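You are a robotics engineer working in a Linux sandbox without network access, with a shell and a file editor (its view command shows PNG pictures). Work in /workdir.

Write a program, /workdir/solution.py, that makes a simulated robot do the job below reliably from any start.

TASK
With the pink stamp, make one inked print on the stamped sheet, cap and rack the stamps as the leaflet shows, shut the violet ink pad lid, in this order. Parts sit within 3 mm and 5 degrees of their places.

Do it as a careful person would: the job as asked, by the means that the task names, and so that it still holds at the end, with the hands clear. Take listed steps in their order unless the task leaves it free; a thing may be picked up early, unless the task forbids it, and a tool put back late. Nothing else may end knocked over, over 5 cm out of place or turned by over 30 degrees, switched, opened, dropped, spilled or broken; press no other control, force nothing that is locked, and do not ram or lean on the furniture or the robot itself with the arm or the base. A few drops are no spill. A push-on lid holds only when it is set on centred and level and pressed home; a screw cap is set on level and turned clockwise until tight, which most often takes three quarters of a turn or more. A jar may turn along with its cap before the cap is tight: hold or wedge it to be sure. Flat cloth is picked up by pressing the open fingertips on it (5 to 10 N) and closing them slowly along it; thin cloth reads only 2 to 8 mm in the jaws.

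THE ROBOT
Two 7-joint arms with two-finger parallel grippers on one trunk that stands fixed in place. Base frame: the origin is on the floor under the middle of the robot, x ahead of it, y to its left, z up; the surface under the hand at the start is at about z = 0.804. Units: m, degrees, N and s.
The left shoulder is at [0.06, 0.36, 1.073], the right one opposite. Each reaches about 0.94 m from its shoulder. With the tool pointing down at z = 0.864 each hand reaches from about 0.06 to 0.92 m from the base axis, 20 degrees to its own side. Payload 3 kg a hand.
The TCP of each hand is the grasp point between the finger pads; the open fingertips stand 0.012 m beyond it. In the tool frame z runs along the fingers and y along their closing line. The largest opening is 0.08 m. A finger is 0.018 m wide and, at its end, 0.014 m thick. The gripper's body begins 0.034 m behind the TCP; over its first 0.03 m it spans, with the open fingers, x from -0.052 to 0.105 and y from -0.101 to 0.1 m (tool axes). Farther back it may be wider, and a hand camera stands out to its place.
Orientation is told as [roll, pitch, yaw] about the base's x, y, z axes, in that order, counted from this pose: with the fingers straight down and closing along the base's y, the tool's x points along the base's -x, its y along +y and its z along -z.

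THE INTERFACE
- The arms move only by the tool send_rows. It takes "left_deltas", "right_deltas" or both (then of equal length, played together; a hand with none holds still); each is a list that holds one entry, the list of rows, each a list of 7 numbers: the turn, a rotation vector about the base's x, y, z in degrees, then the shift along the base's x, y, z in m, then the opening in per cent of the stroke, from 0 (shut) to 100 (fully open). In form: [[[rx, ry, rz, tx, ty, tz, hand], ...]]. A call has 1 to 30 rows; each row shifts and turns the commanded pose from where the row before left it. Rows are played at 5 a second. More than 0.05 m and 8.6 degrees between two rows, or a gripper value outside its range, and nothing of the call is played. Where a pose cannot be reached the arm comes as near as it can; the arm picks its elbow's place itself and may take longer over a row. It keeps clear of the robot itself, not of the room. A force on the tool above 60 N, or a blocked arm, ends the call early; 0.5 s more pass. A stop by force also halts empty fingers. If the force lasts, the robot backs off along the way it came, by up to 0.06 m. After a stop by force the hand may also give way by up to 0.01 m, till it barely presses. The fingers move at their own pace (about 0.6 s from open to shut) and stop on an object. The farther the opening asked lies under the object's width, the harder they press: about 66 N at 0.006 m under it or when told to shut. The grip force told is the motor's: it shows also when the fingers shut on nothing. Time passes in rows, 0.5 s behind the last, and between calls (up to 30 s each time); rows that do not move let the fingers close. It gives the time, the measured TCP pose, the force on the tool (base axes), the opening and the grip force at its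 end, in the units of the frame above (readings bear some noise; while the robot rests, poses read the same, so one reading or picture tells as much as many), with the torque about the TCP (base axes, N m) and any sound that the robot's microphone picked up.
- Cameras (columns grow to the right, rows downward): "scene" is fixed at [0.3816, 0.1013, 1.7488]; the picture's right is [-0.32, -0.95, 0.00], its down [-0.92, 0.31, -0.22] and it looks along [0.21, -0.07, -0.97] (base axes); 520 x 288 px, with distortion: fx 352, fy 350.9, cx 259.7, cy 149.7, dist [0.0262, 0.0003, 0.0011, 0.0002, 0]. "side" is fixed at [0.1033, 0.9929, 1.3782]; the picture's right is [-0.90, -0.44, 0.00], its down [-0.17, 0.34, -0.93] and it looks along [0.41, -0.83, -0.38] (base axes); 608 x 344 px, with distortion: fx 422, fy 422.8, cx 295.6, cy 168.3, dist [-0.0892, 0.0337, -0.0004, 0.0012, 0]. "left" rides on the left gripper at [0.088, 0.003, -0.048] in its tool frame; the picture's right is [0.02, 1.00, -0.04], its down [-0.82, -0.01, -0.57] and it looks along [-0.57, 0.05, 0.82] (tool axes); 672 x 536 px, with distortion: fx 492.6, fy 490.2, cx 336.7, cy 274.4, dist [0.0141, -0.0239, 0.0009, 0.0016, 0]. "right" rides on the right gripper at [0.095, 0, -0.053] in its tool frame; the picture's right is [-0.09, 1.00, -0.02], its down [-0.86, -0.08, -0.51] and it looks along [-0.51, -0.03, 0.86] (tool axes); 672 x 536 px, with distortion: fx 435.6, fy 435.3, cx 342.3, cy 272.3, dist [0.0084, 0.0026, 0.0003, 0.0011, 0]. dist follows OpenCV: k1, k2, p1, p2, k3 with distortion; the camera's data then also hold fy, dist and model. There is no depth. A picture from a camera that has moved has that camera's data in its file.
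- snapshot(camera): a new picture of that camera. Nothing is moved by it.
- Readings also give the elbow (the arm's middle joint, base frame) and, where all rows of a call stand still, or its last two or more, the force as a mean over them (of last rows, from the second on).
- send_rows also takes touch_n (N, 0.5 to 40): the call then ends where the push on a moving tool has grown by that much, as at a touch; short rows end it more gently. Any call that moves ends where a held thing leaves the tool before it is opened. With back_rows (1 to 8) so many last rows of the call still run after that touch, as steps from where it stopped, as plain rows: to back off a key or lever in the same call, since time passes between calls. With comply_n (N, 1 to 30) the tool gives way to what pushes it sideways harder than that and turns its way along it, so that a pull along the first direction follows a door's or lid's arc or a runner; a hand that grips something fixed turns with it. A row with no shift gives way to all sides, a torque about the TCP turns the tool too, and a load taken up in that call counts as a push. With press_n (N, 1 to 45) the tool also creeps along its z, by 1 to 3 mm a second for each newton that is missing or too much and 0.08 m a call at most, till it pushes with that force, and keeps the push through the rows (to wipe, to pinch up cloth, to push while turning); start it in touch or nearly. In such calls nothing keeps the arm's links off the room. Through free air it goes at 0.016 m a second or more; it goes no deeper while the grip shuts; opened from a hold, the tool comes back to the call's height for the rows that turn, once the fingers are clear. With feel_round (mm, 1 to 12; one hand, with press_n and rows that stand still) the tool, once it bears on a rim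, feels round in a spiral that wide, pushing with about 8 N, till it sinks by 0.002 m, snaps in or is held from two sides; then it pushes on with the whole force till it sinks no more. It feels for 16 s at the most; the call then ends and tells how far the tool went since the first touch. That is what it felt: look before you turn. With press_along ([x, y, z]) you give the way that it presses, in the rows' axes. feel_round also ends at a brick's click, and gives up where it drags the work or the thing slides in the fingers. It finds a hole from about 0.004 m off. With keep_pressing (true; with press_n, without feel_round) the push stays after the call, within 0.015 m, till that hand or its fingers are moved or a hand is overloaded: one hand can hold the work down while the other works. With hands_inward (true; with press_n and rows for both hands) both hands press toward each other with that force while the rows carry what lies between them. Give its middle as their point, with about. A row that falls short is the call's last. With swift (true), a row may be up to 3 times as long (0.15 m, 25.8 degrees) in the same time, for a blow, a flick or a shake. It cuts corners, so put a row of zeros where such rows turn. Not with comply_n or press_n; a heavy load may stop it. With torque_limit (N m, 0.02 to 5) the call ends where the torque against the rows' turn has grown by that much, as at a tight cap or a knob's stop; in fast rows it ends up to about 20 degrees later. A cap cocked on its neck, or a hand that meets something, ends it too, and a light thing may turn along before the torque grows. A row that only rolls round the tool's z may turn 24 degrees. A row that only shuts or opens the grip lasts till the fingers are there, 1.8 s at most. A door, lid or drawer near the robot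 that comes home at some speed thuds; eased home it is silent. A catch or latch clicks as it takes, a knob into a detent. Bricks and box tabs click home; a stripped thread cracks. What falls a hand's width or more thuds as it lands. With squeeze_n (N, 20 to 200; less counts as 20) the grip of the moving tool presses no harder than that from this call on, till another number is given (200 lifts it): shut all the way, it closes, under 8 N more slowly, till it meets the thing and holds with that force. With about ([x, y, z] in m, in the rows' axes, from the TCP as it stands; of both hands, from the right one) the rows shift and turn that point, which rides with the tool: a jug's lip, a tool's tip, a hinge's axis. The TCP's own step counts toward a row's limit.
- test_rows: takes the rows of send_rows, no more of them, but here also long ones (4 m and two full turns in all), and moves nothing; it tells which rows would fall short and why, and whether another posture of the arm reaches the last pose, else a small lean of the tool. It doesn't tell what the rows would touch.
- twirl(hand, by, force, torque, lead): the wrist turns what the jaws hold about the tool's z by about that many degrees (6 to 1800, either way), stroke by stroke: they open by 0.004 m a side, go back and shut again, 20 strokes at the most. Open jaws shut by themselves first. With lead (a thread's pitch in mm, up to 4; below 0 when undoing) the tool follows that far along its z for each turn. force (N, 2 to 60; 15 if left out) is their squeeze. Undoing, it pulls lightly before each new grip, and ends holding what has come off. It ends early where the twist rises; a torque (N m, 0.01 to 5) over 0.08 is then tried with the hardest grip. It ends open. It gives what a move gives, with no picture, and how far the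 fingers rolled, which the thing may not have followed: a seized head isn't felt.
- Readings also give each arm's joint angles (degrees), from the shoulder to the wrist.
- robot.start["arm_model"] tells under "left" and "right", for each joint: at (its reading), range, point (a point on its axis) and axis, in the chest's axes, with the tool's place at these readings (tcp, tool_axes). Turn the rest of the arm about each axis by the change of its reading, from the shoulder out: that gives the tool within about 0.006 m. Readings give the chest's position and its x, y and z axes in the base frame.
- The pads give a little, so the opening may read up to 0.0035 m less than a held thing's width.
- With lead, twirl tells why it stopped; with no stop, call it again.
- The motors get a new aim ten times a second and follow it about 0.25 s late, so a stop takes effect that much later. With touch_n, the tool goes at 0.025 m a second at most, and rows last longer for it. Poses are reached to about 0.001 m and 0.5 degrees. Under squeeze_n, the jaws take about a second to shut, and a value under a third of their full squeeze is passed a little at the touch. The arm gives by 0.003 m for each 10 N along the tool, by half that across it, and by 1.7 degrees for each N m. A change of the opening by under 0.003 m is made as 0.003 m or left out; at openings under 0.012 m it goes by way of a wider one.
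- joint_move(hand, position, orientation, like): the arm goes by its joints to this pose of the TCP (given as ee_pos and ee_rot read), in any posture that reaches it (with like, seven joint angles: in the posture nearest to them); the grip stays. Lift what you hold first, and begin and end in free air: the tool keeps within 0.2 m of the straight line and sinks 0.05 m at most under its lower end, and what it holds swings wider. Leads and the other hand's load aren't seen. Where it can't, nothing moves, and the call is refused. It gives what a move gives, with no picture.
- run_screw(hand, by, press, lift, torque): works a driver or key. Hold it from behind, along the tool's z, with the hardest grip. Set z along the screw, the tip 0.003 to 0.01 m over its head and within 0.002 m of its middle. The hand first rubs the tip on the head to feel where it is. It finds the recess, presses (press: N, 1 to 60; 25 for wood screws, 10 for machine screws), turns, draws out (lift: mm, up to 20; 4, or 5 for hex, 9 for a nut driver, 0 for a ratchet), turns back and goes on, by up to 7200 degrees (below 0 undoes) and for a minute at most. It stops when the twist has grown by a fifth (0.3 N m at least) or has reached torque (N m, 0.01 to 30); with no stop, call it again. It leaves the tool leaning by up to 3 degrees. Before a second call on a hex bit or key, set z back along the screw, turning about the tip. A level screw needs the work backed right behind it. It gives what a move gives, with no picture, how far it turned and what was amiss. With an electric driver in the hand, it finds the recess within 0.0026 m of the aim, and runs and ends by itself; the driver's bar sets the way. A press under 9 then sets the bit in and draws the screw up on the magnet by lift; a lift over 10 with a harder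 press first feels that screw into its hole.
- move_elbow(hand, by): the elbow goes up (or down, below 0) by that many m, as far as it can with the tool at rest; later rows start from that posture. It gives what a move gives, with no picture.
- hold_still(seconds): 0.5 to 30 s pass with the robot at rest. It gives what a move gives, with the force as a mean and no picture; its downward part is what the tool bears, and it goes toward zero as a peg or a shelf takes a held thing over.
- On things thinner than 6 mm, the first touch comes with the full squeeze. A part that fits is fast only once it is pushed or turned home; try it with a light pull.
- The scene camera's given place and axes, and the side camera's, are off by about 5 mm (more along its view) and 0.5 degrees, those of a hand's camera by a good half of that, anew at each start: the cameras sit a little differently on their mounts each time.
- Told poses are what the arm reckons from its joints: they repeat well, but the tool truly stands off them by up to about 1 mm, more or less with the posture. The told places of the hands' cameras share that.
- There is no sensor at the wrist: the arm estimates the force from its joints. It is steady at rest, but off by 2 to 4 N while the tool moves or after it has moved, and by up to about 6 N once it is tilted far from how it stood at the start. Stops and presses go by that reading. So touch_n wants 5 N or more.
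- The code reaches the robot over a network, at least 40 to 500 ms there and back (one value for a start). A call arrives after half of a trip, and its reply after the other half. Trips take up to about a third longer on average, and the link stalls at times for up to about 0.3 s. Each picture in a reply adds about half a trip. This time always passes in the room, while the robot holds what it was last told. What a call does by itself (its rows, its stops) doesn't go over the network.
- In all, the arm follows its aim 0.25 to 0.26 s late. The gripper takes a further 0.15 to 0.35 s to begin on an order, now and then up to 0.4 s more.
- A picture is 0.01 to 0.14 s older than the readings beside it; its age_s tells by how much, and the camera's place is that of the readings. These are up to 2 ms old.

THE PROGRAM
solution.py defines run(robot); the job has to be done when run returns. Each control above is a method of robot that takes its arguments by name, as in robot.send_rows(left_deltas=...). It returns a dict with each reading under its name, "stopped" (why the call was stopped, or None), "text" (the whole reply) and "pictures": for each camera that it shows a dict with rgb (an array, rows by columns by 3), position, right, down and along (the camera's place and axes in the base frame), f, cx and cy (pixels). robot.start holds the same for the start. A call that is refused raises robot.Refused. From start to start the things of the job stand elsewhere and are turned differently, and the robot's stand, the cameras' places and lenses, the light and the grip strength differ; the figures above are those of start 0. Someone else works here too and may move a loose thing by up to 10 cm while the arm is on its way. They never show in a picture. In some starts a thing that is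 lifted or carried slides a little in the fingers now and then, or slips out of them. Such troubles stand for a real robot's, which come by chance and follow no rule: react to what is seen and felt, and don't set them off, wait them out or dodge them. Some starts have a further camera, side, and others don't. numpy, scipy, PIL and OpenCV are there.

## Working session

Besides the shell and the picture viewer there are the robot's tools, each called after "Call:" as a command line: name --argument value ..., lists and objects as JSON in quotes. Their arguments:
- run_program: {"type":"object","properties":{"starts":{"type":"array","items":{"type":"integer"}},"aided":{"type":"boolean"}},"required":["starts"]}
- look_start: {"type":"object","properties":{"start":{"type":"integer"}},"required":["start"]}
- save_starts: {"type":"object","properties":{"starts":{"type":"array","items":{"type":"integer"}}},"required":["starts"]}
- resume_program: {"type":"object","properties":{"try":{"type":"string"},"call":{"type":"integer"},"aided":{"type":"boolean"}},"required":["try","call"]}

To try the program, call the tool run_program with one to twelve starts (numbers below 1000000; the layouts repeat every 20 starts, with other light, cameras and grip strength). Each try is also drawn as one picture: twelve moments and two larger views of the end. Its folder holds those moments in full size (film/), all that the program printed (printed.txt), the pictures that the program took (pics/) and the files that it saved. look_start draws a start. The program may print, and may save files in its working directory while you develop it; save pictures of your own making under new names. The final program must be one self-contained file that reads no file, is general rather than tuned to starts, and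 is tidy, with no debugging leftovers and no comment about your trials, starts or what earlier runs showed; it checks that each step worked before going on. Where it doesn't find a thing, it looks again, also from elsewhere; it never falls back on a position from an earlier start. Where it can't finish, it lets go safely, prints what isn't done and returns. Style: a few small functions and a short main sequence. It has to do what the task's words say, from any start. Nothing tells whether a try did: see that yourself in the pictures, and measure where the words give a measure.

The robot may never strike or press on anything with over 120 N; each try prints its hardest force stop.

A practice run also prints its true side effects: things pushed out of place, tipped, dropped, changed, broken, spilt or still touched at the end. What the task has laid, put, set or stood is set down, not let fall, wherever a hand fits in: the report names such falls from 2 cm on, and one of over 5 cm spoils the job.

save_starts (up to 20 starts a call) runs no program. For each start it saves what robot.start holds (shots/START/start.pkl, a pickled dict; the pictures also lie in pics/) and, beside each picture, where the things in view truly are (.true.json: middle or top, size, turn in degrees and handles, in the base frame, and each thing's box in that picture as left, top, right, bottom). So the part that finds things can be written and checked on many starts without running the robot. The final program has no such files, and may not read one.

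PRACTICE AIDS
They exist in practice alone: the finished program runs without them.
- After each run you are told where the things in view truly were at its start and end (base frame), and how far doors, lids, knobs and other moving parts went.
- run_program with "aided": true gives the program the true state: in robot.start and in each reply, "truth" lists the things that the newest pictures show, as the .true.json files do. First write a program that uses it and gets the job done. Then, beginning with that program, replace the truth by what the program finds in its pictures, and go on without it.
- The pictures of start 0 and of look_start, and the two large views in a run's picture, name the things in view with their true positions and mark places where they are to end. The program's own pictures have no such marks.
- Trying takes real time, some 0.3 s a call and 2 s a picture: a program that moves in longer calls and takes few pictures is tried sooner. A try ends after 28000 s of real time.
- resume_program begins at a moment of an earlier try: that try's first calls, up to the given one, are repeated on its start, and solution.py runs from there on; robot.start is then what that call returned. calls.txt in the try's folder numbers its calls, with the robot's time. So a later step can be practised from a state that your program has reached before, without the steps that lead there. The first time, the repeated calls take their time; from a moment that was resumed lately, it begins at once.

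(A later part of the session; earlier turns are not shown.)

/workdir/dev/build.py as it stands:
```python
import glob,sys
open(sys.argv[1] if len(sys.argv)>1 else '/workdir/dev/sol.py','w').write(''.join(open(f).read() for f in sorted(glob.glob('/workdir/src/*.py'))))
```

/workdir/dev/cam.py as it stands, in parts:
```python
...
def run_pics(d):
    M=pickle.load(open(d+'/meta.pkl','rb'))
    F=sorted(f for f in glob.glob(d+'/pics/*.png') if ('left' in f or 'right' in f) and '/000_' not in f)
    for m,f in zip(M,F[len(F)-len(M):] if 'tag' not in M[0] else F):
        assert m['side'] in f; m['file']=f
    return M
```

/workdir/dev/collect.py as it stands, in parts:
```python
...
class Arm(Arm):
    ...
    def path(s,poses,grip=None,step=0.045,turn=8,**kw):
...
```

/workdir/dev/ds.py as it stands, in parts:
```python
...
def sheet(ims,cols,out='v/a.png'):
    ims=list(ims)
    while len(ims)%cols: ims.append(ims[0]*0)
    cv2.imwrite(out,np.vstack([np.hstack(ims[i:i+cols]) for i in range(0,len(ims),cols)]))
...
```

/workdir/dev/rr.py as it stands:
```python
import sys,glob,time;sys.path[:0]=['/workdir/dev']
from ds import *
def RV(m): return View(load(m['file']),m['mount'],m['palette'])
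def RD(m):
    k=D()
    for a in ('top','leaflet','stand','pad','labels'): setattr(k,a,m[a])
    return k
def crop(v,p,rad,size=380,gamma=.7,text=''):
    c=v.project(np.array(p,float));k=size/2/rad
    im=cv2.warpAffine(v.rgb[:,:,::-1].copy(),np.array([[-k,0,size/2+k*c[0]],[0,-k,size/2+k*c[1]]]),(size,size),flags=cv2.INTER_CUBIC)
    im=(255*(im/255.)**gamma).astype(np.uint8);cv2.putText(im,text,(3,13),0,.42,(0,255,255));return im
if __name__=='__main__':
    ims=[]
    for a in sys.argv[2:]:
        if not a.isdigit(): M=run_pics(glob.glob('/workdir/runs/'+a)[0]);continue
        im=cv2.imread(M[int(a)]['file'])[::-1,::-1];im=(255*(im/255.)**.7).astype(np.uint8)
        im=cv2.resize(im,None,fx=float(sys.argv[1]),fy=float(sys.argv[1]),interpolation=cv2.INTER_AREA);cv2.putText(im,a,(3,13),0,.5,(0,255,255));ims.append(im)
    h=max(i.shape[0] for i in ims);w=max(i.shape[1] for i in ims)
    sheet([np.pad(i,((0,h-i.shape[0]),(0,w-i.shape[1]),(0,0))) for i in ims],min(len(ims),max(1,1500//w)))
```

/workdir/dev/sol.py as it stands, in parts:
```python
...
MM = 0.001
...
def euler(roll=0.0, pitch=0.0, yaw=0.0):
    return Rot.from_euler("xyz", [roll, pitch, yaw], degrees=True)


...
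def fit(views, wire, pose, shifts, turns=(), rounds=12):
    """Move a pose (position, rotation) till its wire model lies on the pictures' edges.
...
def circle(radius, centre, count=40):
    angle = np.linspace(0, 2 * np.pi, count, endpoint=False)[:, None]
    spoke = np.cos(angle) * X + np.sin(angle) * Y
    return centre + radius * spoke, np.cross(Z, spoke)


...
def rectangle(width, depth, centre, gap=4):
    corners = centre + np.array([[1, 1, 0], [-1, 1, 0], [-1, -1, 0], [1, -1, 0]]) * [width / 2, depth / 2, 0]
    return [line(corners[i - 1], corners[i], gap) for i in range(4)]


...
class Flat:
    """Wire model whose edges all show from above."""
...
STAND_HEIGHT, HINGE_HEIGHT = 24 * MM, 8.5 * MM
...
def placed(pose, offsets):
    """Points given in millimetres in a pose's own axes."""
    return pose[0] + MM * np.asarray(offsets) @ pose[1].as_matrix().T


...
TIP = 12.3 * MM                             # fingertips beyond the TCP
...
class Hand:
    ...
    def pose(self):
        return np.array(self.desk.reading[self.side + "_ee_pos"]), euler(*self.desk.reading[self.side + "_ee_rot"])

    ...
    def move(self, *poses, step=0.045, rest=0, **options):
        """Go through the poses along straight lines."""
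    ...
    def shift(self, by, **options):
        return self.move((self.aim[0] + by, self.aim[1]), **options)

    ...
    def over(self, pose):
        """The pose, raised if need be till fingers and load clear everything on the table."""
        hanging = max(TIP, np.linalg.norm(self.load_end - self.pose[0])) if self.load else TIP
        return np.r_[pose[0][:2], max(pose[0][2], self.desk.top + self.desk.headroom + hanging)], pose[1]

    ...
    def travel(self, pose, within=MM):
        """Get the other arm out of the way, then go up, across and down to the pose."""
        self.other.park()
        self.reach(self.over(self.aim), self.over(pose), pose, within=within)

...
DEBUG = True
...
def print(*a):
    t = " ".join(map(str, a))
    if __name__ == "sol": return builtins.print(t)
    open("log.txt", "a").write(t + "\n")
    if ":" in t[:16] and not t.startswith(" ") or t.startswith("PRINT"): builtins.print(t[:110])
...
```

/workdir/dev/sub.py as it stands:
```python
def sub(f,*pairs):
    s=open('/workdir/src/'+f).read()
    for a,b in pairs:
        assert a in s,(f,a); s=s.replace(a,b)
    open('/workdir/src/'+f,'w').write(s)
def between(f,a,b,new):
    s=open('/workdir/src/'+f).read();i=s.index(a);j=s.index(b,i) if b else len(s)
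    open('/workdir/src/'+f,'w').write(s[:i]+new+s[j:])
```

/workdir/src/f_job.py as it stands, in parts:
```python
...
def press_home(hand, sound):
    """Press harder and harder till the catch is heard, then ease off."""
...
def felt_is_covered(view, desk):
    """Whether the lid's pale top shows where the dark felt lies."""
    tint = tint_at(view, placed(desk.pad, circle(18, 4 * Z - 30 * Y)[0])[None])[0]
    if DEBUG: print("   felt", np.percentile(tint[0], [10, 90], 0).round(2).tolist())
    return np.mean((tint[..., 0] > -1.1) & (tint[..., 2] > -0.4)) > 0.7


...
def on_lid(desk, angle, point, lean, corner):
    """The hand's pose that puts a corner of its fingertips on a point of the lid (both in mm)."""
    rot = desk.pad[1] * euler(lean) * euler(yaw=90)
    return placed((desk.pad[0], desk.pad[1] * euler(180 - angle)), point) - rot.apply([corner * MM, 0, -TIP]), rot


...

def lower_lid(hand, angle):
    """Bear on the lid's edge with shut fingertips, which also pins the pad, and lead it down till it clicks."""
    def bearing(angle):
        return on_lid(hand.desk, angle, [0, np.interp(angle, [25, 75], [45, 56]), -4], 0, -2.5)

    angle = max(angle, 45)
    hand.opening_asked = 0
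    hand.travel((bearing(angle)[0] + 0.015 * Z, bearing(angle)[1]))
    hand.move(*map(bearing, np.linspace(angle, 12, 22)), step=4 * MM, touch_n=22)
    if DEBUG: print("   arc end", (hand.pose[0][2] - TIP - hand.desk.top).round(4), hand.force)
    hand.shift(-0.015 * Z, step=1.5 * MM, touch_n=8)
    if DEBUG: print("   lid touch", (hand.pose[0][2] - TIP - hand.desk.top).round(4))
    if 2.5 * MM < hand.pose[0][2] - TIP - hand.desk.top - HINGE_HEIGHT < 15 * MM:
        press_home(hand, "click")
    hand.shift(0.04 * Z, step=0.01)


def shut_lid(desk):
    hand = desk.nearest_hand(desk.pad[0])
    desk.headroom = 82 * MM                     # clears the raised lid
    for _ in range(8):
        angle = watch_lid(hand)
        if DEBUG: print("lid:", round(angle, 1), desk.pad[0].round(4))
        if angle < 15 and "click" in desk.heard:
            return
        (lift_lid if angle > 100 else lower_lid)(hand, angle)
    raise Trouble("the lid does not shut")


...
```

Call:
resume_program --try "runs/012_start2" --call 281

```text
start 2: the program crashed; ended at 636 s after 47 calls; force stops 0; side effects: none; picture: runs/017_start2/film.png
truly, at the start (base frame, m): pink stamp middle [0.699, -0.044, 0.822], turned -55.0 degrees; stamped sheet middle [0.795, -0.317, 0.806], its own corners [[0.675, -0.237, 0.808], [0.721, -0.445, 0.806], [0.92, -0.398, 0.809], [0.869, -0.19, 0.806]], 100% lying open; wooden stamp stand middle [0.762, 0.035, 0.818], turned -73.0 degrees; teal stamp middle [0.676, 0.09, 0.822], turned 100.0 degrees; cream stamp middle [0.683, 0.013, 0.822], turned 103.0 degrees; pink stamp cap middle [0.624, 0.044, 0.811], turned -75.0 degrees; teal stamp cap middle [0.64, -0.034, 0.811], turned -70.0 degrees; cream stamp cap middle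 [0.608, 0.108, 0.811], turned -82.0 degrees; violet ink pad lid middle [0.749, -0.096, 0.821], turned to 162.7 degrees (shut 0.0, open 178.0); violet ink pad middle [0.718, -0.146, 0.811], turned -32.0 degrees; blank white sheet middle [0.605, 0.329, 0.806], its own corners [[0.503, 0.406, 0.809], [0.567, 0.207, 0.809], [0.708, 0.252, 0.806], [0.643, 0.452, 0.806]], 100% lying open; red ink pad lid middle [0.754, 0.375, 0.818], turned to -0.0 degrees (shut 0.0, open 178.0); red ink pad middle [0.755, 0.374, 0.811], turned -31.0 degrees; sponge middle [0.88, 0.334, 0.822]; stamp stand leaflet middle [0.976, -0.051, 0.938], turned -72.0 degrees; yellow slip middle [0.522, 0.545, 0.806], its own corners [[0.456, 0.607, 0.809], [0.484, 0.462, 0.806], [0.587, 0.482, 0.809], [0.559, 0.628, 0.806]], 100% lying open
truly, at the end (base frame, m): pink stamp middle [0.76, 0.085, 0.84], turned -31.0 degrees; stamped sheet middle [0.795, -0.317, 0.806], its own corners [[0.675, -0.237, 0.808], [0.721, -0.445, 0.806], [0.92, -0.398, 0.809], [0.869, -0.19, 0.806]], 100% lying open; wooden stamp stand middle [0.762, 0.035, 0.818], turned -73.0 degrees; teal stamp middle [0.774, 0.038, 0.84], turned 97.0 degrees; cream stamp middle [0.788, -0.007, 0.84], turned 101.0 degrees; pink stamp cap middle [0.76, 0.085, 0.826], turned -10.0 degrees; teal stamp cap middle [0.774, 0.038, 0.826], turned 160.0 degrees; cream stamp cap middle [0.788, -0.007, 0.826], turned -6.0 degrees; violet ink pad lid middle [0.726, -0.129, 0.818], turned to -0.0 degrees (shut 0.0, open 178.0); blank white sheet middle [0.605, 0.329, 0.806], its own corners [[0.503, 0.406, 0.809], [0.567, 0.207, 0.809], [0.708, 0.252, 0.806], [0.643, 0.452, 0.806]], 100% lying open; red ink pad lid middle [0.754, 0.375, 0.818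], turned to -0.0 degrees (shut 0.0, open 178.0); red ink pad middle [0.755, 0.374, 0.811], turned -31.0 degrees; violet ink pad middle [0.727, -0.129, 0.811], turned -31.0 degrees; sponge middle [0.88, 0.334, 0.822]; stamp stand leaflet middle [0.976, -0.051, 0.938], turned -72.0 degrees
truly, parts that move: violet ink pad lid turns from 0 (shut) to 178 (open) degrees: 162.7 at the start, -0 to 162.7 on the way, -0 at the end; red ink pad lid turns from 0 (shut) to 178 (open) degrees: -0 at the start, -0 to -0 on the way, -0 at the end
lid: 98.5 [ 0.7337 -0.1239  0.8163]
Traceback (most recent call last):
  File "solution.py", line 1362, in run
    shut_lid(desk)
    ~~~~~~~~^^^^^^
  File "solution.py", line 1260, in shut_lid
    angle = watch_lid(hand)
  File "solution.py", line 1209, in watch_lid
    desk.pad = search(desk, find_pad, "the violet pad")[0]
               ~~~~~~^^^^^^^^^^^^^^^^^^^^^^^^^^^^^^^^^^
  File "solution.py", line 801, in search
    return need(found, what)
  File "solution.py", line 544, in need
    raise Trouble(f"cannot find {what}")
<run_path>.Trouble: cannot find the violet pad
```

```bash
cd /workdir && cat runs/017_start2/log.txt | cut -c1-200
```

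```text
      look 0 right t 545.5
      look 1 right t 549.3
   felt [[-1.79, -0.03, 0.0], [-1.15, 0.01, 0.08]]
   pad 0.66 0.0635690689086914 0.09006620198488235
   lid [(np.int64(90), np.float64(0.21287483040377753)), (np.int64(99), np.float64(0.5754642505523074))]
      lid 0 [ 0.7337 -0.1239  0.8163] s 0.82 
      lid 1 [ 0.7337 -0.1239  0.8163] s 0.82 
lid: 98.5 [ 0.7337 -0.1239  0.8163]
   arc end 0.0238 [ 0.5 -2.3  2.8]
      t 566.1 right [0.7122, -0.1578, 0.8302] 0.0 [0.8, -1.7, 9.6] ['heard: click']
   lid touch 0.0123
      look 2 right t 574.4
      look 3 right t 578.0
   felt [[-1.21, 0.02, -1.25], [-0.51, 0.15, 0.02]]
   pad 0.07 0.005269666668027639 0.0873652845621109
   pad 0.24 0.010302034206688404 0.013873408548533916
   pad 0.0 0.0 0.0
      lid 2 [ 0.747  -0.1049  0.8164] s 0.47 
      lid 3 [ 0.747  -0.1049  0.8164] s 0.47 
      look 4 right t 582.6
   pad 0.15 0.05766388401389122 0.005618027411401272
   pad 0.15 0.012000000104308128 0.009999990463256836
   pad 0.01 0.0010289805941283703 0.013033873401582241
      look 5 left t 591.4
   pad 0.09 0.07692153751850128 0.037150878459215164
   pad 0.16 0.011999998241662979 0.009999990463256836
      look 6 right t 597.9
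   pad 0.1 0.008586879819631577 0.08707833290100098
   pad 0.13 0.023518867790699005 0.003603189717978239
      look 7 left t 603.7
   pad 0.25 0.012000000104308128 0.009999990463256836
      look 8 right t 609.7
   pad 0.18 0.015114259906113148 0.032138604670763016
      look 9 left t 616.1
      look 10 right t 622.0
      look 11 left t 625.0
      look 12 right t 628.8
   pad 0.1 0.001983958762139082 0.08352845907211304
   pad 0.12 0.012521976605057716 0.012074797414243221
   pad 0.14 0.022466320544481277 0.0013719755224883556
      look 13 left t 635.6
   pad 0.21 0.05999451503157616 0.026853499934077263
   pad 0.17 0.012522016651928425 0.012074749916791916
   pad 0.13 0.0010000020265579224 0.0020000338554382324
```

```bash
cd /workdir && python dev/build.py && python - <<'EOF'
import sys;sys.path[:0]=['dev']
from rr import *
M=run_pics('runs/016_start2')
pad=M[0]['pad']
OUT=Flat(*rectangle(88.9, 57.6, 29.4 * Y - 4.0 * Z,2))
ims=[]
for i,(a,s) in enumerate([(99,0),(99,0),(82,0),(58,7),(35,13),(35,14)]):
    m=M[i];v=RV(m)
    p,sup=fit([v],OUT,(placed(pad,s*Y),pad[1]*euler(180-a)),[pad[1].apply(2*MM*Y),pad[1].apply(.7*MM*X)],[pad[1].apply(4*X)])
    ang=90-(p[1]*euler(-90)).as_euler('ZYX',degrees=True)[2]
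    loc=lambda q:(pad[1].inv().apply(q-pad[0])*1e3).round(1)
    tip=np.array(m['read']['right_ee_pos'])-TIP*Z
    print(i,round(ang,1),round(sup,2),'hinge',loc(p[0]),'edge',loc(placed(p,[0,58,-4])),'tip centre',loc(tip), m['read']['right_ee_rot'])
    ims.append(crop(v,tip,35,360,text=str(i)))
sheet(ims[:4],4)
EOF
```

```text
0 95.0 0.73 hinge [-2.3  2.1  0. ] edge [-2.3 11.1 57.4] tip centre [ 0.4 16.3 65.9] [-0.1, -0.1, 57.4]
1 92.0 0.52 hinge [-2.8  2.7  0. ] edge [-2.8  8.7 57.8] tip centre [ 0.9 15.3 56. ] [-0.2, -0.2, 57.4]
2 70.6 0.46 hinge [-2.8  3.7  0. ] edge [ -2.8 -11.8  56. ] tip centre [ 0.1 -3.1 56.2] [-0.1, -0.1, 57.4]
3 50.8 0.65 hinge [-2.8 12.6  0. ] edge [ -2.8 -21.   47.5] tip centre [  0.7 -21.9  49.1] [-0.1, -0.1, 57.4]
4 32.2 0.71 hinge [-2.7 17.2  0. ] edge [ -2.7 -29.8  34.3] tip centre [ -0.3 -40.2  35. ] [-0.1, -0.1, 57.4]
5 32.4 0.69 hinge [-2.8 17.   0. ] edge [ -2.8 -29.8  34.5] tip centre [ -0.3 -50.3  15.2] [-0.1, -0.1, 57.4]
```

View /workdir/v/a.png

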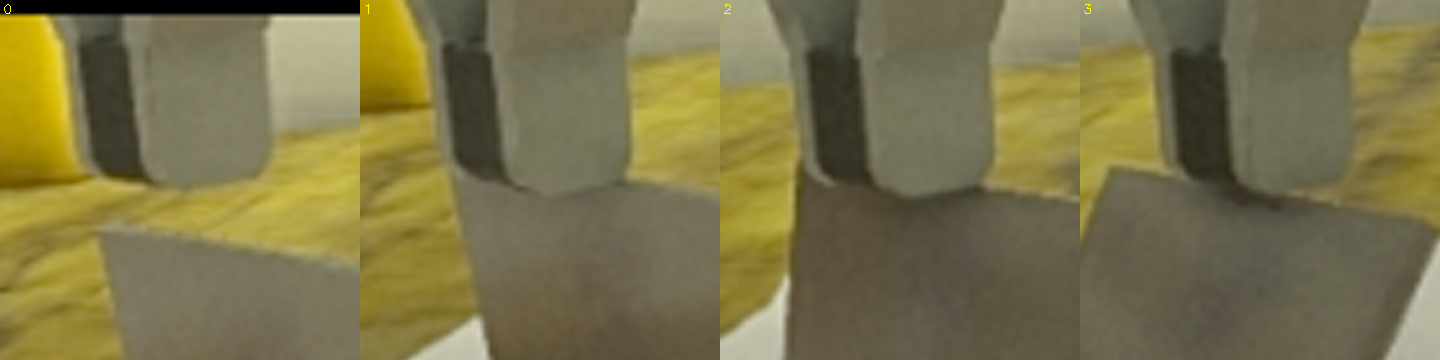

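```bash
cd /workdir && cat > /tmp/e.py <<'EOF'
import sys; sys.path[:0]=['dev']
from sub import *
between('f_job.py','def lower_lid(','def shut_lid(','''def tip_lid(hand, angle):
    """Bear on the upright lid's edge with shut fingertips, which pins the light pad, and lead it over."""
    arc = [on_lid(hand.desk, a, [0, 55.5, -4], 0, -2.5) for a in np.linspace(angle, 62, 12)]
    hand.opening_asked = 0
    hand.travel((arc[0][0] + 0.012 * Z, arc[0][1]))
    hand.move(*arc, step=3.5 * MM, touch_n=22)
    hand.shift(0.02 * Z, step=0.01)


def press_lid(hand, angle):
    """Push the sloping lid down with shut fingertips, and press it till it clicks."""
    arc = [on_lid(hand.desk, a, [0, 48, -4.5], 0, -7) for a in np.linspace(angle + 15, 12, 18)]
    hand.opening_asked = 0
    hand.travel(arc[0])
    hand.move(*arc, touch_n=20)
    if DEBUG: print("   arc end", (hand.pose[0][2] - TIP - hand.desk.top).round(4), hand.force)
    hand.shift(-0.015 * Z, step=1.5 * MM, touch_n=8)
    if DEBUG: print("   lid touch", (hand.pose[0][2] - TIP - hand.desk.top).round(4))
    if 2.5 * MM < hand.pose[0][2] - TIP - hand.desk.top - HINGE_HEIGHT < 15 * MM:
        press_home(hand, "click")
    hand.shift(0.04 * Z, step=0.01)


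''')
sub('f_job.py',('(lift_lid if angle > 100 else lower_lid)(hand, angle)','(lift_lid if angle > 100 else tip_lid if angle > 68 else press_lid)(hand, angle)'),
 ('circle(18, 4 * Z - 30 * Y)','circle(9, 4 * Z - 26 * Y)'))
EOF
python /tmp/e.py && python dev/resume.py 012_start2 57 /tmp/c.py
```

```text
call 281 538.2 s snapshot
```

Call:
resume_program --try "runs/012_start2" --call 281

```text
start 2: the program ran to its end; ended at 594 s after 26 calls; force stops 0; side effects: none; picture: runs/018_start2/film.png
truly, at the start (base frame, m): pink stamp middle [0.699, -0.044, 0.822], turned -55.0 degrees; stamped sheet middle [0.795, -0.317, 0.806], its own corners [[0.675, -0.237, 0.808], [0.721, -0.445, 0.806], [0.92, -0.398, 0.809], [0.869, -0.19, 0.806]], 100% lying open; wooden stamp stand middle [0.762, 0.035, 0.818], turned -73.0 degrees; teal stamp middle [0.676, 0.09, 0.822], turned 100.0 degrees; cream stamp middle [0.683, 0.013, 0.822], turned 103.0 degrees; pink stamp cap middle [0.624, 0.044, 0.811], turned -75.0 degrees; teal stamp cap middle [0.64, -0.034, 0.811], turned -70.0 degrees; cream stamp cap middle [0.608, 0.108, 0.811], turned -82.0 degrees; violet ink pad lid middle [0.749, -0.096, 0.821], turned to 162.7 degrees (shut 0.0, open 178.0); violet ink pad middle [0.718, -0.146, 0.811], turned -32.0 degrees; blank white sheet middle [0.605, 0.329, 0.806], its own corners [[0.503, 0.406, 0.809], [0.567, 0.207, 0.809], [0.708, 0.252, 0.806], [0.643, 0.452, 0.806]], 100% lying open; red ink pad lid middle [0.754, 0.375, 0.818], turned to -0.0 degrees (shut 0.0, open 178.0); red ink pad middle [0.755, 0.374, 0.811], turned -31.0 degrees; sponge middle [0.88, 0.334, 0.822]; stamp stand leaflet middle [0.976, -0.051, 0.938], turned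 -72.0 degrees; yellow slip middle [0.522, 0.545, 0.806], its own corners [[0.456, 0.607, 0.809], [0.484, 0.462, 0.806], [0.587, 0.482, 0.809], [0.559, 0.628, 0.806]], 100% lying open
truly, at the end (base frame, m): pink stamp middle [0.76, 0.085, 0.84], turned -31.0 degrees; stamped sheet middle [0.795, -0.317, 0.806], its own corners [[0.675, -0.237, 0.808], [0.721, -0.445, 0.806], [0.92, -0.398, 0.809], [0.869, -0.19, 0.806]], 100% lying open; wooden stamp stand middle [0.762, 0.035, 0.818], turned -73.0 degrees; teal stamp middle [0.774, 0.038, 0.84], turned 97.0 degrees; cream stamp middle [0.788, -0.007, 0.84], turned 101.0 degrees; pink stamp cap middle [0.76, 0.085, 0.826], turned -10.0 degrees; teal stamp cap middle [0.774, 0.038, 0.826], turned 160.0 degrees; cream stamp cap middle [0.788, -0.007, 0.826], turned -6.0 degrees; violet ink pad lid middle [0.719, -0.144, 0.818], turned to -0.0 degrees (shut 0.0, open 178.0); violet ink pad middle [0.72, -0.144, 0.811], turned -32.0 degrees; blank white sheet middle [0.605, 0.329, 0.806], its own corners [[0.503, 0.406, 0.809], [0.567, 0.207, 0.809], [0.708, 0.252, 0.806], [0.643, 0.452, 0.806]], 100% lying open; yellow slip middle [0.522, 0.545, 0.806], its own corners [[0.456, 0.607, 0.809], [0.484, 0.462, 0.806], [0.587, 0.482, 0.809], [0.559, 0.628, 0.806]], 100% lying open; stamp stand leaflet middle [0.976, -0.051, 0.938], turned -72.0 degrees; red ink pad lid middle [0.754, 0.375, 0.818], turned to -0.0 degrees (shut 0.0, open 178.0); red ink pad middle [0.755, 0.374, 0.811], turned -31.0 degrees; desk lamp middle [0.725, 0.62, 1.034], turned -75.0 degrees
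truly, parts that move: violet ink pad lid turns from 0 (shut) to 178 (open) degrees: 162.7 at the start, -0 to 162.7 on the way, -0 at the end; red ink pad lid turns from 0 (shut) to 178 (open) degrees: -0 at the start, -0 to -0 on the way, -0 at the end
lid: 98.6 [ 0.7336 -0.1238  0.816 ]
lid: 59.5 [ 0.7354 -0.12    0.8152]
lid: -5.8 [ 0.7391 -0.1165  0.8155]
```

```bash
cd /workdir && cat runs/018_start2/log.txt | cut -c1-200
```

```text
      look 0 right t 545.5
      look 1 right t 549.3
   felt [[-1.76, -0.03, 0.01], [-1.28, 0.01, 0.09]]
   pad 0.6 0.06355583667755127 0.0901089459657669
   lid [(np.int64(101), np.float64(0.25638687429049545)), (np.int64(99), np.float64(0.6200054363557828))]
      lid 0 [ 0.7336 -0.1238  0.816 ] s 0.82 
      lid 1 [ 0.7336 -0.1238  0.816 ] s 0.82 
lid: 98.6 [ 0.7336 -0.1238  0.816 ]
      look 2 right t 564.9
      look 3 right t 568.4
   felt [[-2.07, -0.05, -0.01], [-1.4, 0.03, 0.08]]
   pad 0.59 0.06237579509615898 0.0894944965839386
   lid [(np.int64(57), np.float64(0.3489874869235041)), (np.int64(59), np.float64(0.6311175313849726))]
      lid 2 [ 0.7354 -0.12    0.8152] s 0.81 
      lid 3 [ 0.7354 -0.12    0.8152] s 0.81 
lid: 59.5 [ 0.7354 -0.12    0.8152]
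   arc end 0.0241 [-0.2  0.6  2.7]
      t 581.2 right [0.7159, -0.1527, 0.8306] 0.0 [-0.3, 0.2, 9.4] ['heard: click']
   lid touch 0.0127
      look 4 right t 589.4
      look 5 right t 593.1
   felt [[-0.56, 0.02, -0.09], [-0.22, 0.04, 0.01]]
   felt [[-0.58, 0.01, -0.06], [-0.49, 0.03, 0.02]]
      lid 4 [ 0.7391 -0.1165  0.8155] s 0.56 
      lid 5 [ 0.7391 -0.1165  0.8155] s 0.56 
lid: -5.8 [ 0.7391 -0.1165  0.8155]
```

```bash
cd /workdir && python dev/build.py solution.py && cat dev/stats.py
```

```text
import sys,glob,re,numpy as np
for d in sorted(sum((glob.glob('/workdir/runs/'+a) for a in sys.argv[1:]),[])):
    L=open(d+'/log.txt').read().split('\n');out=[]
    for l in L:
        if 'creep' in l: c=np.array(re.findall(r'-?\d+\.\d*',l),float)
        if 'pushed' in l: out.append('M(%.1f %.1f)%s'%(c[0],c[2],'ok' if float(l.split()[1])>2.5 else 'X'))
        if 'lowered' in l: out.append('R(%.1f %.1f)%s'%(c[0],c[1],'ok' if float(re.findall(r'-?\d+\.\d*',l)[2])<-3 else 'X'))
        if 'snap' in l: out.append('snap%s'%re.findall(r'\[(.*?)\]',l)[1].split(',')[1])
    print(d[14:],' '.join(out))
```

Call:
run_program --starts '[105,106,107,108,109,110]'

```text
start 105: the program ran to its end; ended at 727 s after 429 calls; force stops 0; side effects: none; picture: runs/019_start105/film.png
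truly, at the start (base frame, m): pink stamp middle [0.674, 0.023, 0.816], turned -56.0 degrees; stamped sheet middle [0.766, -0.251, 0.801], its own corners [[0.646, -0.169, 0.803], [0.689, -0.378, 0.8], [0.889, -0.334, 0.804], [0.841, -0.124, 0.8]], 100% lying open; wooden stamp stand middle [0.74, 0.091, 0.812], turned -90.0 degrees; teal stamp middle [0.662, 0.15, 0.816], turned 96.0 degrees; cream stamp middle [0.664, 0.096, 0.816], turned 96.0 degrees; pink stamp cap middle [0.6, 0.113, 0.805], turned -76.0 degrees; teal stamp cap middle [0.619, 0.028, 0.805], turned -74.0 degrees; cream stamp cap middle [0.602, 0.2, 0.805], turned -89.0 degrees; violet ink pad lid middle [0.79, -0.134, 0.817], turned to 158.9 degrees (shut 0.0, open 178.0); blank white sheet middle [0.585, 0.398, 0.801], its own corners [[0.484, 0.477, 0.803], [0.545, 0.276, 0.804], [0.687, 0.319, 0.8], [0.625, 0.52, 0.8]], 100% lying open; red ink pad lid middle [0.71, 0.44, 0.812], turned to -0.0 degrees (shut 0.0, open 178.0); red ink pad middle [0.711, 0.44, 0.805], turned -52.0 degrees; violet ink pad middle [0.753, -0.087, 0.805], turned -143.0 degrees
truly, at the end (base frame, m): pink stamp middle [0.753, 0.14, 0.834], turned -62.0 degrees; stamped sheet middle [0.766, -0.251, 0.801], its own corners [[0.646, -0.169, 0.803], [0.689, -0.378, 0.8], [0.889, -0.334, 0.804], [0.841, -0.124, 0.8]], 100% lying open; wooden stamp stand middle [0.74, 0.091, 0.812], turned -90.0 degrees; teal stamp middle [0.753, 0.091, 0.834], turned 95.0 degrees; cream stamp middle [0.753, 0.043, 0.834], turned 36.0 degrees; pink stamp cap middle [0.753, 0.14, 0.82], turned -15.0 degrees; teal stamp cap middle [0.753, 0.091, 0.82], turned 171.0 degrees; cream stamp cap middle [0.753, 0.043, 0.82], turned 132.0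 degrees; violet ink pad lid middle [0.753, -0.089, 0.812], turned to -0.0 degrees (shut 0.0, open 178.0); blank white sheet middle [0.585, 0.398, 0.801], its own corners [[0.484, 0.477, 0.803], [0.545, 0.276, 0.804], [0.687, 0.319, 0.8], [0.625, 0.52, 0.8]], 100% lying open; yellow slip middle [0.505, 0.615, 0.801], its own corners [[0.441, 0.679, 0.803], [0.466, 0.533, 0.8], [0.57, 0.552, 0.804], [0.544, 0.697, 0.8]], 100% lying open; red ink pad lid middle [0.71, 0.44, 0.812], turned to -0.0 degrees (shut 0.0, open 178.0); red ink pad middle [0.711, 0.44, 0.805], turned -52.0 degrees; violet ink pad middle [0.753, -0.09, 0.805], turned -143.0 degrees
truly, parts that move: violet ink pad lid turns from 0 (shut) to 178 (open) degrees: 158.9 at the start, -0 to 168 on the way, -0 at the end; red ink pad lid turns from 0 (shut) to 178 (open) degrees: -0 at the start, -0 to -0 on the way, -0 at the end
PRINT 0.149
cap_stamp: the teal stamp is no longer under the hand
rack_stamp: the left hand lost what it held
rack_stamp: the right hand lost what it held
lid: 163.5 [ 0.7716 -0.1109  0.8097]
lid: 135.2 [ 0.7706 -0.1115  0.8091]
lid: 97.0 [ 0.7688 -0.1116  0.8095]
lid: 19.6 [ 0.7715 -0.1146  0.8104]
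lid: 0.2 [ 0.7705 -0.1134  0.8114]

start 106: the program ran to its end; ended at 780 s after 414 calls; force stops 0; side effects: none; picture: runs/019_start106/film.png
truly, at the start (base frame, m): pink stamp middle [0.645, -0.037, 0.812], turned -62.0 degrees; stamped sheet middle [0.71, -0.318, 0.796], its own corners [[0.599, -0.226, 0.798], [0.622, -0.437, 0.796], [0.825, -0.413, 0.799], [0.797, -0.2, 0.796]], 100% lying open; wooden stamp stand middle [0.75, 0.069, 0.808], turned -80.0 degrees; teal stamp middle [0.644, 0.087, 0.812], turned 86.0 degrees; cream stamp middle [0.662, 0.042, 0.812], turned 102.0 degrees; pink stamp cap middle [0.58, 0.06, 0.801], turned -82.0 degrees; teal stamp cap middle [0.579, -0.025, 0.801], turned -84.0 degrees; cream stamp cap middle [0.59, 0.139, 0.801], turned -83.0 degrees; violet ink pad lid middle [0.693, -0.103, 0.803], turned to 178.0 degrees (shut 0.0, open 178.0); blank white sheet middle [0.593, 0.345, 0.796], its own corners [[0.5, 0.433, 0.799], [0.541, 0.228, 0.799], [0.686, 0.257, 0.796], [0.645, 0.463, 0.796]], 100% lying open; red ink pad lid middle [0.742, 0.365, 0.808], turned to -0.0 degrees (shut 0.0, open 178.0); red ink pad middle [0.741, 0.364, 0.801], turned -130.0 degrees; violet ink pad middle [0.661, -0.153, 0.801], turned -33.0 degrees; sponge middle [0.908, 0.367, 0.812]; yellow slip middle [0.534, 0.569, 0.796], its own corners [[0.476, 0.638, 0.799], [0.488, 0.491, 0.796], [0.592, 0.499, 0.799], [0.581, 0.647, 0.796]], 100% lying open; desk lamp middle [0.745, 0.62, 1.024], turned -81.0 degrees
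truly, at the end (base frame, m): pink stamp middle [0.752, 0.118, 0.83], turned -48.0 degrees; stamped sheet middle [0.71, -0.318, 0.796], its own corners [[0.599, -0.226, 0.798], [0.622, -0.437, 0.796], [0.825, -0.413, 0.799], [0.797, -0.2, 0.796]], 100% lying open; wooden stamp stand middle [0.75, 0.069, 0.808], turned -80.0 degrees; teal stamp middle [0.762, 0.071, 0.83], turned 86.0 degrees; cream stamp middle [0.77, 0.023, 0.83], turned 120.0 degrees; pink stamp cap middle [0.752, 0.118, 0.816], turned -7.0 degrees; teal stamp cap middle [0.762, 0.071, 0.816], turned -178.0 degrees; cream stamp cap middle [0.77, 0.023, 0.816], turned -176.0 degrees; violet ink pad lid middle [0.665, -0.155, 0.808], turned to -0.0 degrees (shut 0.0, open 178.0); blank white sheet middle [0.593, 0.345, 0.796], its own corners [[0.5, 0.433, 0.799], [0.541, 0.228, 0.799], [0.686, 0.257, 0.796], [0.645, 0.463, 0.796]], 100% lying open; yellow slip middle [0.534, 0.569, 0.796], its own corners [[0.476, 0.638, 0.799], [0.488, 0.491, 0.796], [0.592, 0.499, 0.799], [0.581, 0.647, 0.796]], 100% lying open; red ink pad lid middle [0.742, 0.365, 0.808], turned to -0.0 degrees (shut 0.0, open 178.0); red ink pad middle [0.741, 0.364, 0.801], turned -130.0 degrees; violet ink pad middle [0.666, -0.155, 0.801], turned -33.0 degrees; desk lamp middle [0.745, 0.62, 1.024], turned -81.0 degrees
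truly, parts that move: violet ink pad lid turns from 0 (shut) to 178 (open) degrees: 178 at the start, -0 to 178 on the way, -0 at the end; red ink pad lid turns from 0 (shut) to 178 (open) degrees: -0 at the start, -0 to -0 on the way, -0 at the end
PRINT 0.127
cap_stamp: the teal stamp is no longer under the hand
lid: 177.4 [ 0.6781 -0.1287  0.8038]
lid: 146.2 [ 0.6789 -0.1302  0.8042]
lid: 111.5 [ 0.6775 -0.1331  0.805 ]
lid: 87.6 [ 0.6787 -0.1334  0.805 ]
lid: 59.1 [ 0.6811 -0.1314  0.8046]
lid: 1.7 [ 0.6824 -0.1305  0.806 ]

start 107: the program ran to its end; ended at 640 s after 388 calls; force stops 0; side effects: none; picture: runs/019_start107/film.png
truly, at the start (base frame, m): pink stamp middle [0.651, -0.07, 0.813], turned -57.0 degrees; stamped sheet middle [0.689, -0.381, 0.798], its own corners [[0.585, -0.281, 0.8], [0.593, -0.494, 0.798], [0.797, -0.483, 0.801], [0.784, -0.269, 0.798]], 100% lying open; wooden stamp stand middle [0.754, -0.038, 0.809], turned -97.0 degrees; teal stamp middle [0.655, 0.049, 0.813], turned 75.0 degrees; cream stamp middle [0.675, -0.006, 0.813], turned 101.0 degrees; pink stamp cap middle [0.578, 0.021, 0.803], turned -77.0 degrees; teal stamp cap middle [0.571, -0.05, 0.803], turned -95.0 degrees; cream stamp cap middle [0.605, 0.093, 0.803], turned -84.0 degrees; violet ink pad lid middle [0.71, -0.213, 0.808], turned to 170.5 degrees (shut 0.0, open 178.0); blank white sheet middle [0.617, 0.288, 0.798], its own corners [[0.53, 0.383, 0.8], [0.558, 0.175, 0.801], [0.705, 0.194, 0.798], [0.677, 0.402, 0.798]], 100% lying open; violet ink pad middle [0.65, -0.217, 0.803], turned -87.0 degrees; red ink pad lid middle [0.765, 0.304, 0.809], turned to -0.0 degrees (shut 0.0, open 178.0); red ink pad middle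 [0.765, 0.303, 0.803], turned -83.0 degrees; yellow slip middle [0.574, 0.516, 0.798], its own corners [[0.521, 0.589, 0.8], [0.522, 0.441, 0.798], [0.627, 0.442, 0.801], [0.626, 0.59, 0.798]], 100% lying open; stamp stand leaflet middle [0.917, -0.11, 0.92], turned -89.0 degrees; sponge middle [0.921, 0.304, 0.814]
truly, at the end (base frame, m): pink stamp middle [0.773, 0.008, 0.832], turned -59.0 degrees; stamped sheet middle [0.689, -0.381, 0.798], its own corners [[0.585, -0.281, 0.8], [0.593, -0.494, 0.798], [0.797, -0.483, 0.801], [0.784, -0.269, 0.798]], 100% lying open; wooden stamp stand middle [0.754, -0.038, 0.809], turned -97.0 degrees; teal stamp middle [0.766, -0.039, 0.832], turned 70.0 degrees; cream stamp middle [0.761, -0.086, 0.832], turned 95.0 degrees; pink stamp cap middle [0.773, 0.008, 0.818], turned -17.0 degrees; teal stamp cap middle [0.766, -0.039, 0.818], turned -3.0 degrees; cream stamp cap middle [0.761, -0.086, 0.818], turned -8.0 degrees; violet ink pad lid middle [0.663, -0.217, 0.809], turned to -0.0 degrees (shut 0.0, open 178.0); blank white sheet middle [0.617, 0.288, 0.798], its own corners [[0.53, 0.383, 0.8], [0.558, 0.175, 0.801], [0.705, 0.194, 0.798], [0.677, 0.402, 0.798]], 100% lying open; yellow slip middle [0.574, 0.516, 0.798], its own corners [[0.521, 0.589, 0.8], [0.522, 0.441, 0.798], [0.627, 0.442, 0.801], [0.626, 0.59, 0.798]], 100% lying open; violet ink pad middle [0.664, -0.218, 0.803], turned -87.0 degrees; red ink pad lid middle [0.765, 0.304, 0.809], turned to -0.0 degrees (shut 0.0, open 178.0); red ink pad middle [0.765, 0.303, 0.803], turned -83.0 degrees; desk lamp middle [0.788, 0.553, 1.025], turned -85.0 degrees
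truly, parts that move: violet ink pad lid turns from 0 (shut) to 178 (open) degrees: 170.5 at the start, -0 to 175.8 on the way, -0 at the end; red ink pad lid turns from 0 (shut) to 178 (open) degrees: -0 at the start, -0 to -0 on the way, -0 at the end
PRINT 0.155
lid: 171.1 [ 0.6799 -0.2151  0.8053]
lid: 140.8 [ 0.6787 -0.2168  0.8059]
lid: 104.5 [ 0.6775 -0.217   0.8056]
lid: 84.4 [ 0.6797 -0.2185  0.8058]
lid: 10.6 [ 0.6939 -0.2168  0.8062]
lid: -5.9 [ 0.6941 -0.2172  0.8067]

start 108: the program ran to its end; ended at 688 s after 362 calls; force stops 0; side effects: none; picture: runs/019_start108/film.png
truly, at the start (base frame, m): pink stamp middle [0.609, 0.017, 0.811], turned -56.0 degrees; stamped sheet middle [0.668, -0.268, 0.796], its own corners [[0.557, -0.175, 0.798], [0.579, -0.386, 0.795], [0.783, -0.362, 0.799], [0.755, -0.149, 0.795]], 100% lying open; wooden stamp stand middle [0.7, 0.101, 0.807], turned -81.0 degrees; teal stamp middle [0.594, 0.147, 0.811], turned 89.0 degrees; cream stamp middle [0.63, 0.094, 0.811], turned 107.0 degrees; pink stamp cap middle [0.535, 0.107, 0.8], turned -76.0 degrees; teal stamp cap middle [0.536, 0.032, 0.8], turned -81.0 degrees; cream stamp cap middle [0.549, 0.184, 0.8], turned -78.0 degrees; violet ink pad lid middle [0.683, -0.094, 0.804], turned to 173.7 degrees (shut 0.0, open 178.0); violet ink pad middle [0.625, -0.107, 0.8], turned -78.0 degrees; blank white sheet middle [0.551, 0.396, 0.796], its own corners [[0.458, 0.484, 0.798], [0.5, 0.278, 0.799], [0.645, 0.307, 0.795], [0.603, 0.513, 0.795]], 100% lying open; red ink pad lid middle [0.681, 0.425, 0.807], turned to -0.0 degrees (shut 0.0, open 178.0); red ink pad middle [0.682, 0.424, 0.8], turned -59.0 degrees
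truly, at the end (base frame, m): pink stamp middle [0.705, 0.151, 0.829], turned -55.0 degrees; stamped sheet middle [0.668, -0.268, 0.796], its own corners [[0.557, -0.175, 0.798], [0.579, -0.386, 0.795], [0.783, -0.362, 0.799], [0.755, -0.149, 0.795]], 100% lying open; wooden stamp stand middle [0.7, 0.101, 0.807], turned -81.0 degrees; teal stamp middle [0.713, 0.103, 0.829], turned 90.0 degrees; cream stamp middle [0.721, 0.056, 0.829], turned 122.0 degrees; pink stamp cap middle [0.705, 0.151, 0.815], turned -10.0 degrees; teal stamp cap middle [0.713, 0.103, 0.815], turned -179.0 degrees; cream stamp cap middle [0.721, 0.056, 0.815], turned 180.0 degrees; violet ink pad lid middle [0.632, -0.105, 0.807], turned to -0.0 degrees (shut 0.0, open 178.0); blank white sheet middle [0.551, 0.396, 0.796], its own corners [[0.458, 0.484, 0.798], [0.5, 0.278, 0.799], [0.645, 0.307, 0.795], [0.603, 0.513, 0.795]], 100% lying open; red ink pad lid middle [0.681, 0.425, 0.807], turned to -0.0 degrees (shut 0.0, open 178.0); red ink pad middle [0.682, 0.424, 0.8], turned -59.0 degrees; yellow slip middle [0.493, 0.62, 0.796], its own corners [[0.435, 0.689, 0.798], [0.446, 0.542, 0.795], [0.551, 0.55, 0.799], [0.539, 0.697, 0.795]], 100% lying open; violet ink pad middle [0.633, -0.105, 0.8], turned -78.0 degrees; sponge middle [0.856, 0.452, 0.812]
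truly, parts that move: violet ink pad lid turns from 0 (shut) to 178 (open) degrees: 173.7 at the start, -0 to 177.6 on the way, -0 at the end; red ink pad lid turns from 0 (shut) to 178 (open) degrees: -0 at the start, -0 to -0 on the way, -0 at the end
PRINT 0.151
lid: 173.8 [ 0.6548 -0.0992  0.804 ]
lid: 139.4 [ 0.6552 -0.0993  0.8037]
lid: 102.6 [ 0.6543 -0.0995  0.8039]
lid: 86.6 [ 0.6538 -0.1002  0.8046]
lid: 58.6 [ 0.6624 -0.0988  0.8029]
lid: -9.9 [ 0.6652 -0.0971  0.8028]

start 109: the program ran to its end; ended at 563 s after 357 calls; force stops 0; side effects: none; picture: runs/019_start109/film.png
truly, at the start (base frame, m): pink stamp middle [0.644, -0.058, 0.816], turned -80.0 degrees; stamped sheet middle [0.616, -0.345, 0.801], its own corners [[0.541, -0.222, 0.803], [0.495, -0.43, 0.8], [0.695, -0.472, 0.804], [0.737, -0.261, 0.8]], 100% lying open; wooden stamp stand middle [0.742, -0.047, 0.812], turned -107.0 degrees; teal stamp middle [0.698, 0.07, 0.816], turned 66.0 degrees; cream stamp middle [0.688, 0.019, 0.816], turned 91.0 degrees; pink stamp cap middle [0.614, 0.055, 0.805], turned -100.0 degrees; teal stamp cap middle [0.6, -0.014, 0.805], turned -104.0 degrees; cream stamp cap middle [0.634, 0.128, 0.805], turned -94.0 degrees; violet ink pad lid middle [0.65, -0.175, 0.813], turned to 165.9 degrees (shut 0.0, open 178.0); violet ink pad middle [0.593, -0.157, 0.805], turned -109.0 degrees; stamp stand leaflet middle [0.888, -0.125, 0.924], turned -100.0 degrees; blank white sheet middle [0.717, 0.321, 0.801], its own corners [[0.657, 0.434, 0.803], [0.631, 0.226, 0.804], [0.777, 0.207, 0.8], [0.803, 0.416, 0.8]], 100% lying open
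truly, at the end (base frame, m): pink stamp middle [0.768, -0.006, 0.834], turned -82.0 degrees; stamped sheet middle [0.616, -0.345, 0.801], its own corners [[0.541, -0.222, 0.803], [0.495, -0.43, 0.8], [0.696, -0.472, 0.804], [0.737, -0.261, 0.8]], 100% lying open; wooden stamp stand middle [0.742, -0.048, 0.812], turned -108.0 degrees; teal stamp middle [0.753, -0.052, 0.834], turned 119.0 degrees; cream stamp middle [0.739, -0.098, 0.834], turned 146.0 degrees; pink stamp cap middle [0.768, -0.006, 0.82], turned -5.0 degrees; teal stamp cap middle [0.753, -0.052, 0.82], turned -8.0 degrees; cream stamp cap middle [0.739, -0.098, 0.82], turned 3.0 degrees; violet ink pad lid middle [0.591, -0.157, 0.812], turned to -0.0 degrees (shut 0.0, open 178.0); violet ink pad middle [0.591, -0.158, 0.805], turned -110.0 degrees; blank white sheet middle [0.717, 0.321, 0.801], its own corners [[0.657, 0.434, 0.803], [0.631, 0.226, 0.804], [0.777, 0.207, 0.8], [0.803, 0.416, 0.8]], 100% lying open; yellow slip middle [0.733, 0.551, 0.801], its own corners [[0.7, 0.636, 0.803], [0.664, 0.492, 0.8], [0.765, 0.467, 0.804], [0.801, 0.61, 0.8]], 100% lying open; red ink pad lid middle [0.855, 0.307, 0.812], turned to -0.0 degrees (shut 0.0, open 178.0); red ink pad middle [0.854, 0.306, 0.805], turned -137.0 degrees
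truly, parts that move: violet ink pad lid turns from 0 (shut) to 178 (open) degrees: 165.9 at the start, -0 to 170.7 on the way, -0 at the end; red ink pad lid turns from 0 (shut) to 178 (open) degrees: -0 at the start, -0 to -0 on the way, -0 at the end
PRINT 0.153
lid: 165.2 [ 0.6223 -0.167   0.8083]
lid: 135.3 [ 0.6215 -0.1686  0.8082]
lid: 102.2 [ 0.6197 -0.1691  0.8078]
lid: 90.1 [ 0.6194 -0.1691  0.8082]
lid: 57.6 [ 0.619  -0.1675  0.8084]
lid: -12.9 [ 0.6225 -0.1673  0.8084]

start 110: the program ran to its end; ended at 608 s after 342 calls; force stops 0; side effects: none; picture: runs/019_start110/film.png
truly, at the start (base frame, m): pink stamp middle [0.683, -0.079, 0.813], turned -55.0 degrees; stamped sheet middle [0.778, -0.352, 0.797], its own corners [[0.658, -0.273, 0.799], [0.704, -0.48, 0.797], [0.903, -0.433, 0.8], [0.852, -0.225, 0.797]], 100% lying open; wooden stamp stand middle [0.783, -0.032, 0.809], turned -67.0 degrees; teal stamp middle [0.655, 0.052, 0.813], turned 94.0 degrees; cream stamp middle [0.693, 0.01, 0.813], turned 108.0 degrees; pink stamp cap middle [0.607, 0.009, 0.802], turned -75.0 degrees; teal stamp cap middle [0.607, -0.067, 0.802], turned -76.0 degrees; cream stamp cap middle [0.611, 0.099, 0.802], turned -77.0 degrees; violet ink pad lid middle [0.791, -0.193, 0.812], turned to 161.2 degrees (shut 0.0, open 178.0); violet ink pad middle [0.732, -0.192, 0.802], turned -91.0 degrees; blank white sheet middle [0.589, 0.294, 0.797], its own corners [[0.486, 0.371, 0.8], [0.551, 0.172, 0.801], [0.691, 0.217, 0.797], [0.627, 0.417, 0.797]], 100% lying open; red ink pad lid middle [0.724, 0.343, 0.809], turned to -0.0 degrees (shut 0.0, open 178.0); red ink pad middle [0.725, 0.343, 0.802], turned -21.0 degrees
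truly, at the end (base frame, m): pink stamp middle [0.775, 0.017, 0.831], turned -55.0 degrees; stamped sheet middle [0.778, -0.352, 0.797], its own corners [[0.658, -0.273, 0.799], [0.704, -0.48, 0.797], [0.903, -0.433, 0.8], [0.852, -0.225, 0.797]], 100% lying open; wooden stamp stand middle [0.783, -0.032, 0.809], turned -67.0 degrees; teal stamp middle [0.793, -0.027, 0.831], turned 88.0 degrees; cream stamp middle [0.812, -0.071, 0.831], turned 94.0 degrees; pink stamp cap middle [0.775, 0.017, 0.817], turned -16.0 degrees; teal stamp cap middle [0.793, -0.027, 0.817], turned -20.0 degrees; cream stamp cap middle [0.812, -0.071, 0.817], turned -16.0 degrees; violet ink pad lid middle [0.733, -0.191, 0.809], turned to -0.0 degrees (shut 0.0, open 178.0); yellow slip middle [0.506, 0.51, 0.797], its own corners [[0.44, 0.573, 0.8], [0.468, 0.427, 0.797], [0.571, 0.447, 0.8], [0.543, 0.593, 0.797]], 100% lying open; blank white sheet middle [0.589, 0.294, 0.797], its own corners [[0.486, 0.371, 0.8], [0.551, 0.172, 0.801], [0.691, 0.217, 0.797], [0.627, 0.417, 0.797]], 100% lying open; red ink pad lid middle [0.724, 0.343, 0.809], turned to -0.0 degrees (shut 0.0, open 178.0); red ink pad middle [0.725, 0.343, 0.802], turned -21.0 degrees; violet ink pad middle [0.733, -0.192, 0.802], turned -91.0 degrees; desk lamp middle [0.709, 0.584, 1.025], turned -75.0 degrees
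truly, parts that move: violet ink pad lid turns from 0 (shut) to 178 (open) degrees: 161.2 at the start, -0 to 167.1 on the way, -0 at the end; red ink pad lid turns from 0 (shut) to 178 (open) degrees: -0 at the start, -0 to -0 on the way, -0 at the end
PRINT 0.149
cap_stamp: the cream stamp is no longer under the hand
lid: 162.8 [ 0.7616 -0.1925  0.8058]
lid: 131.6 [ 0.7612 -0.193   0.8056]
lid: 93.3 [ 0.7605 -0.1928  0.8059]
lid: 41.9 [ 0.7651 -0.1926  0.8059]
lid: -6.6 [ 0.764  -0.1929  0.8066]
```

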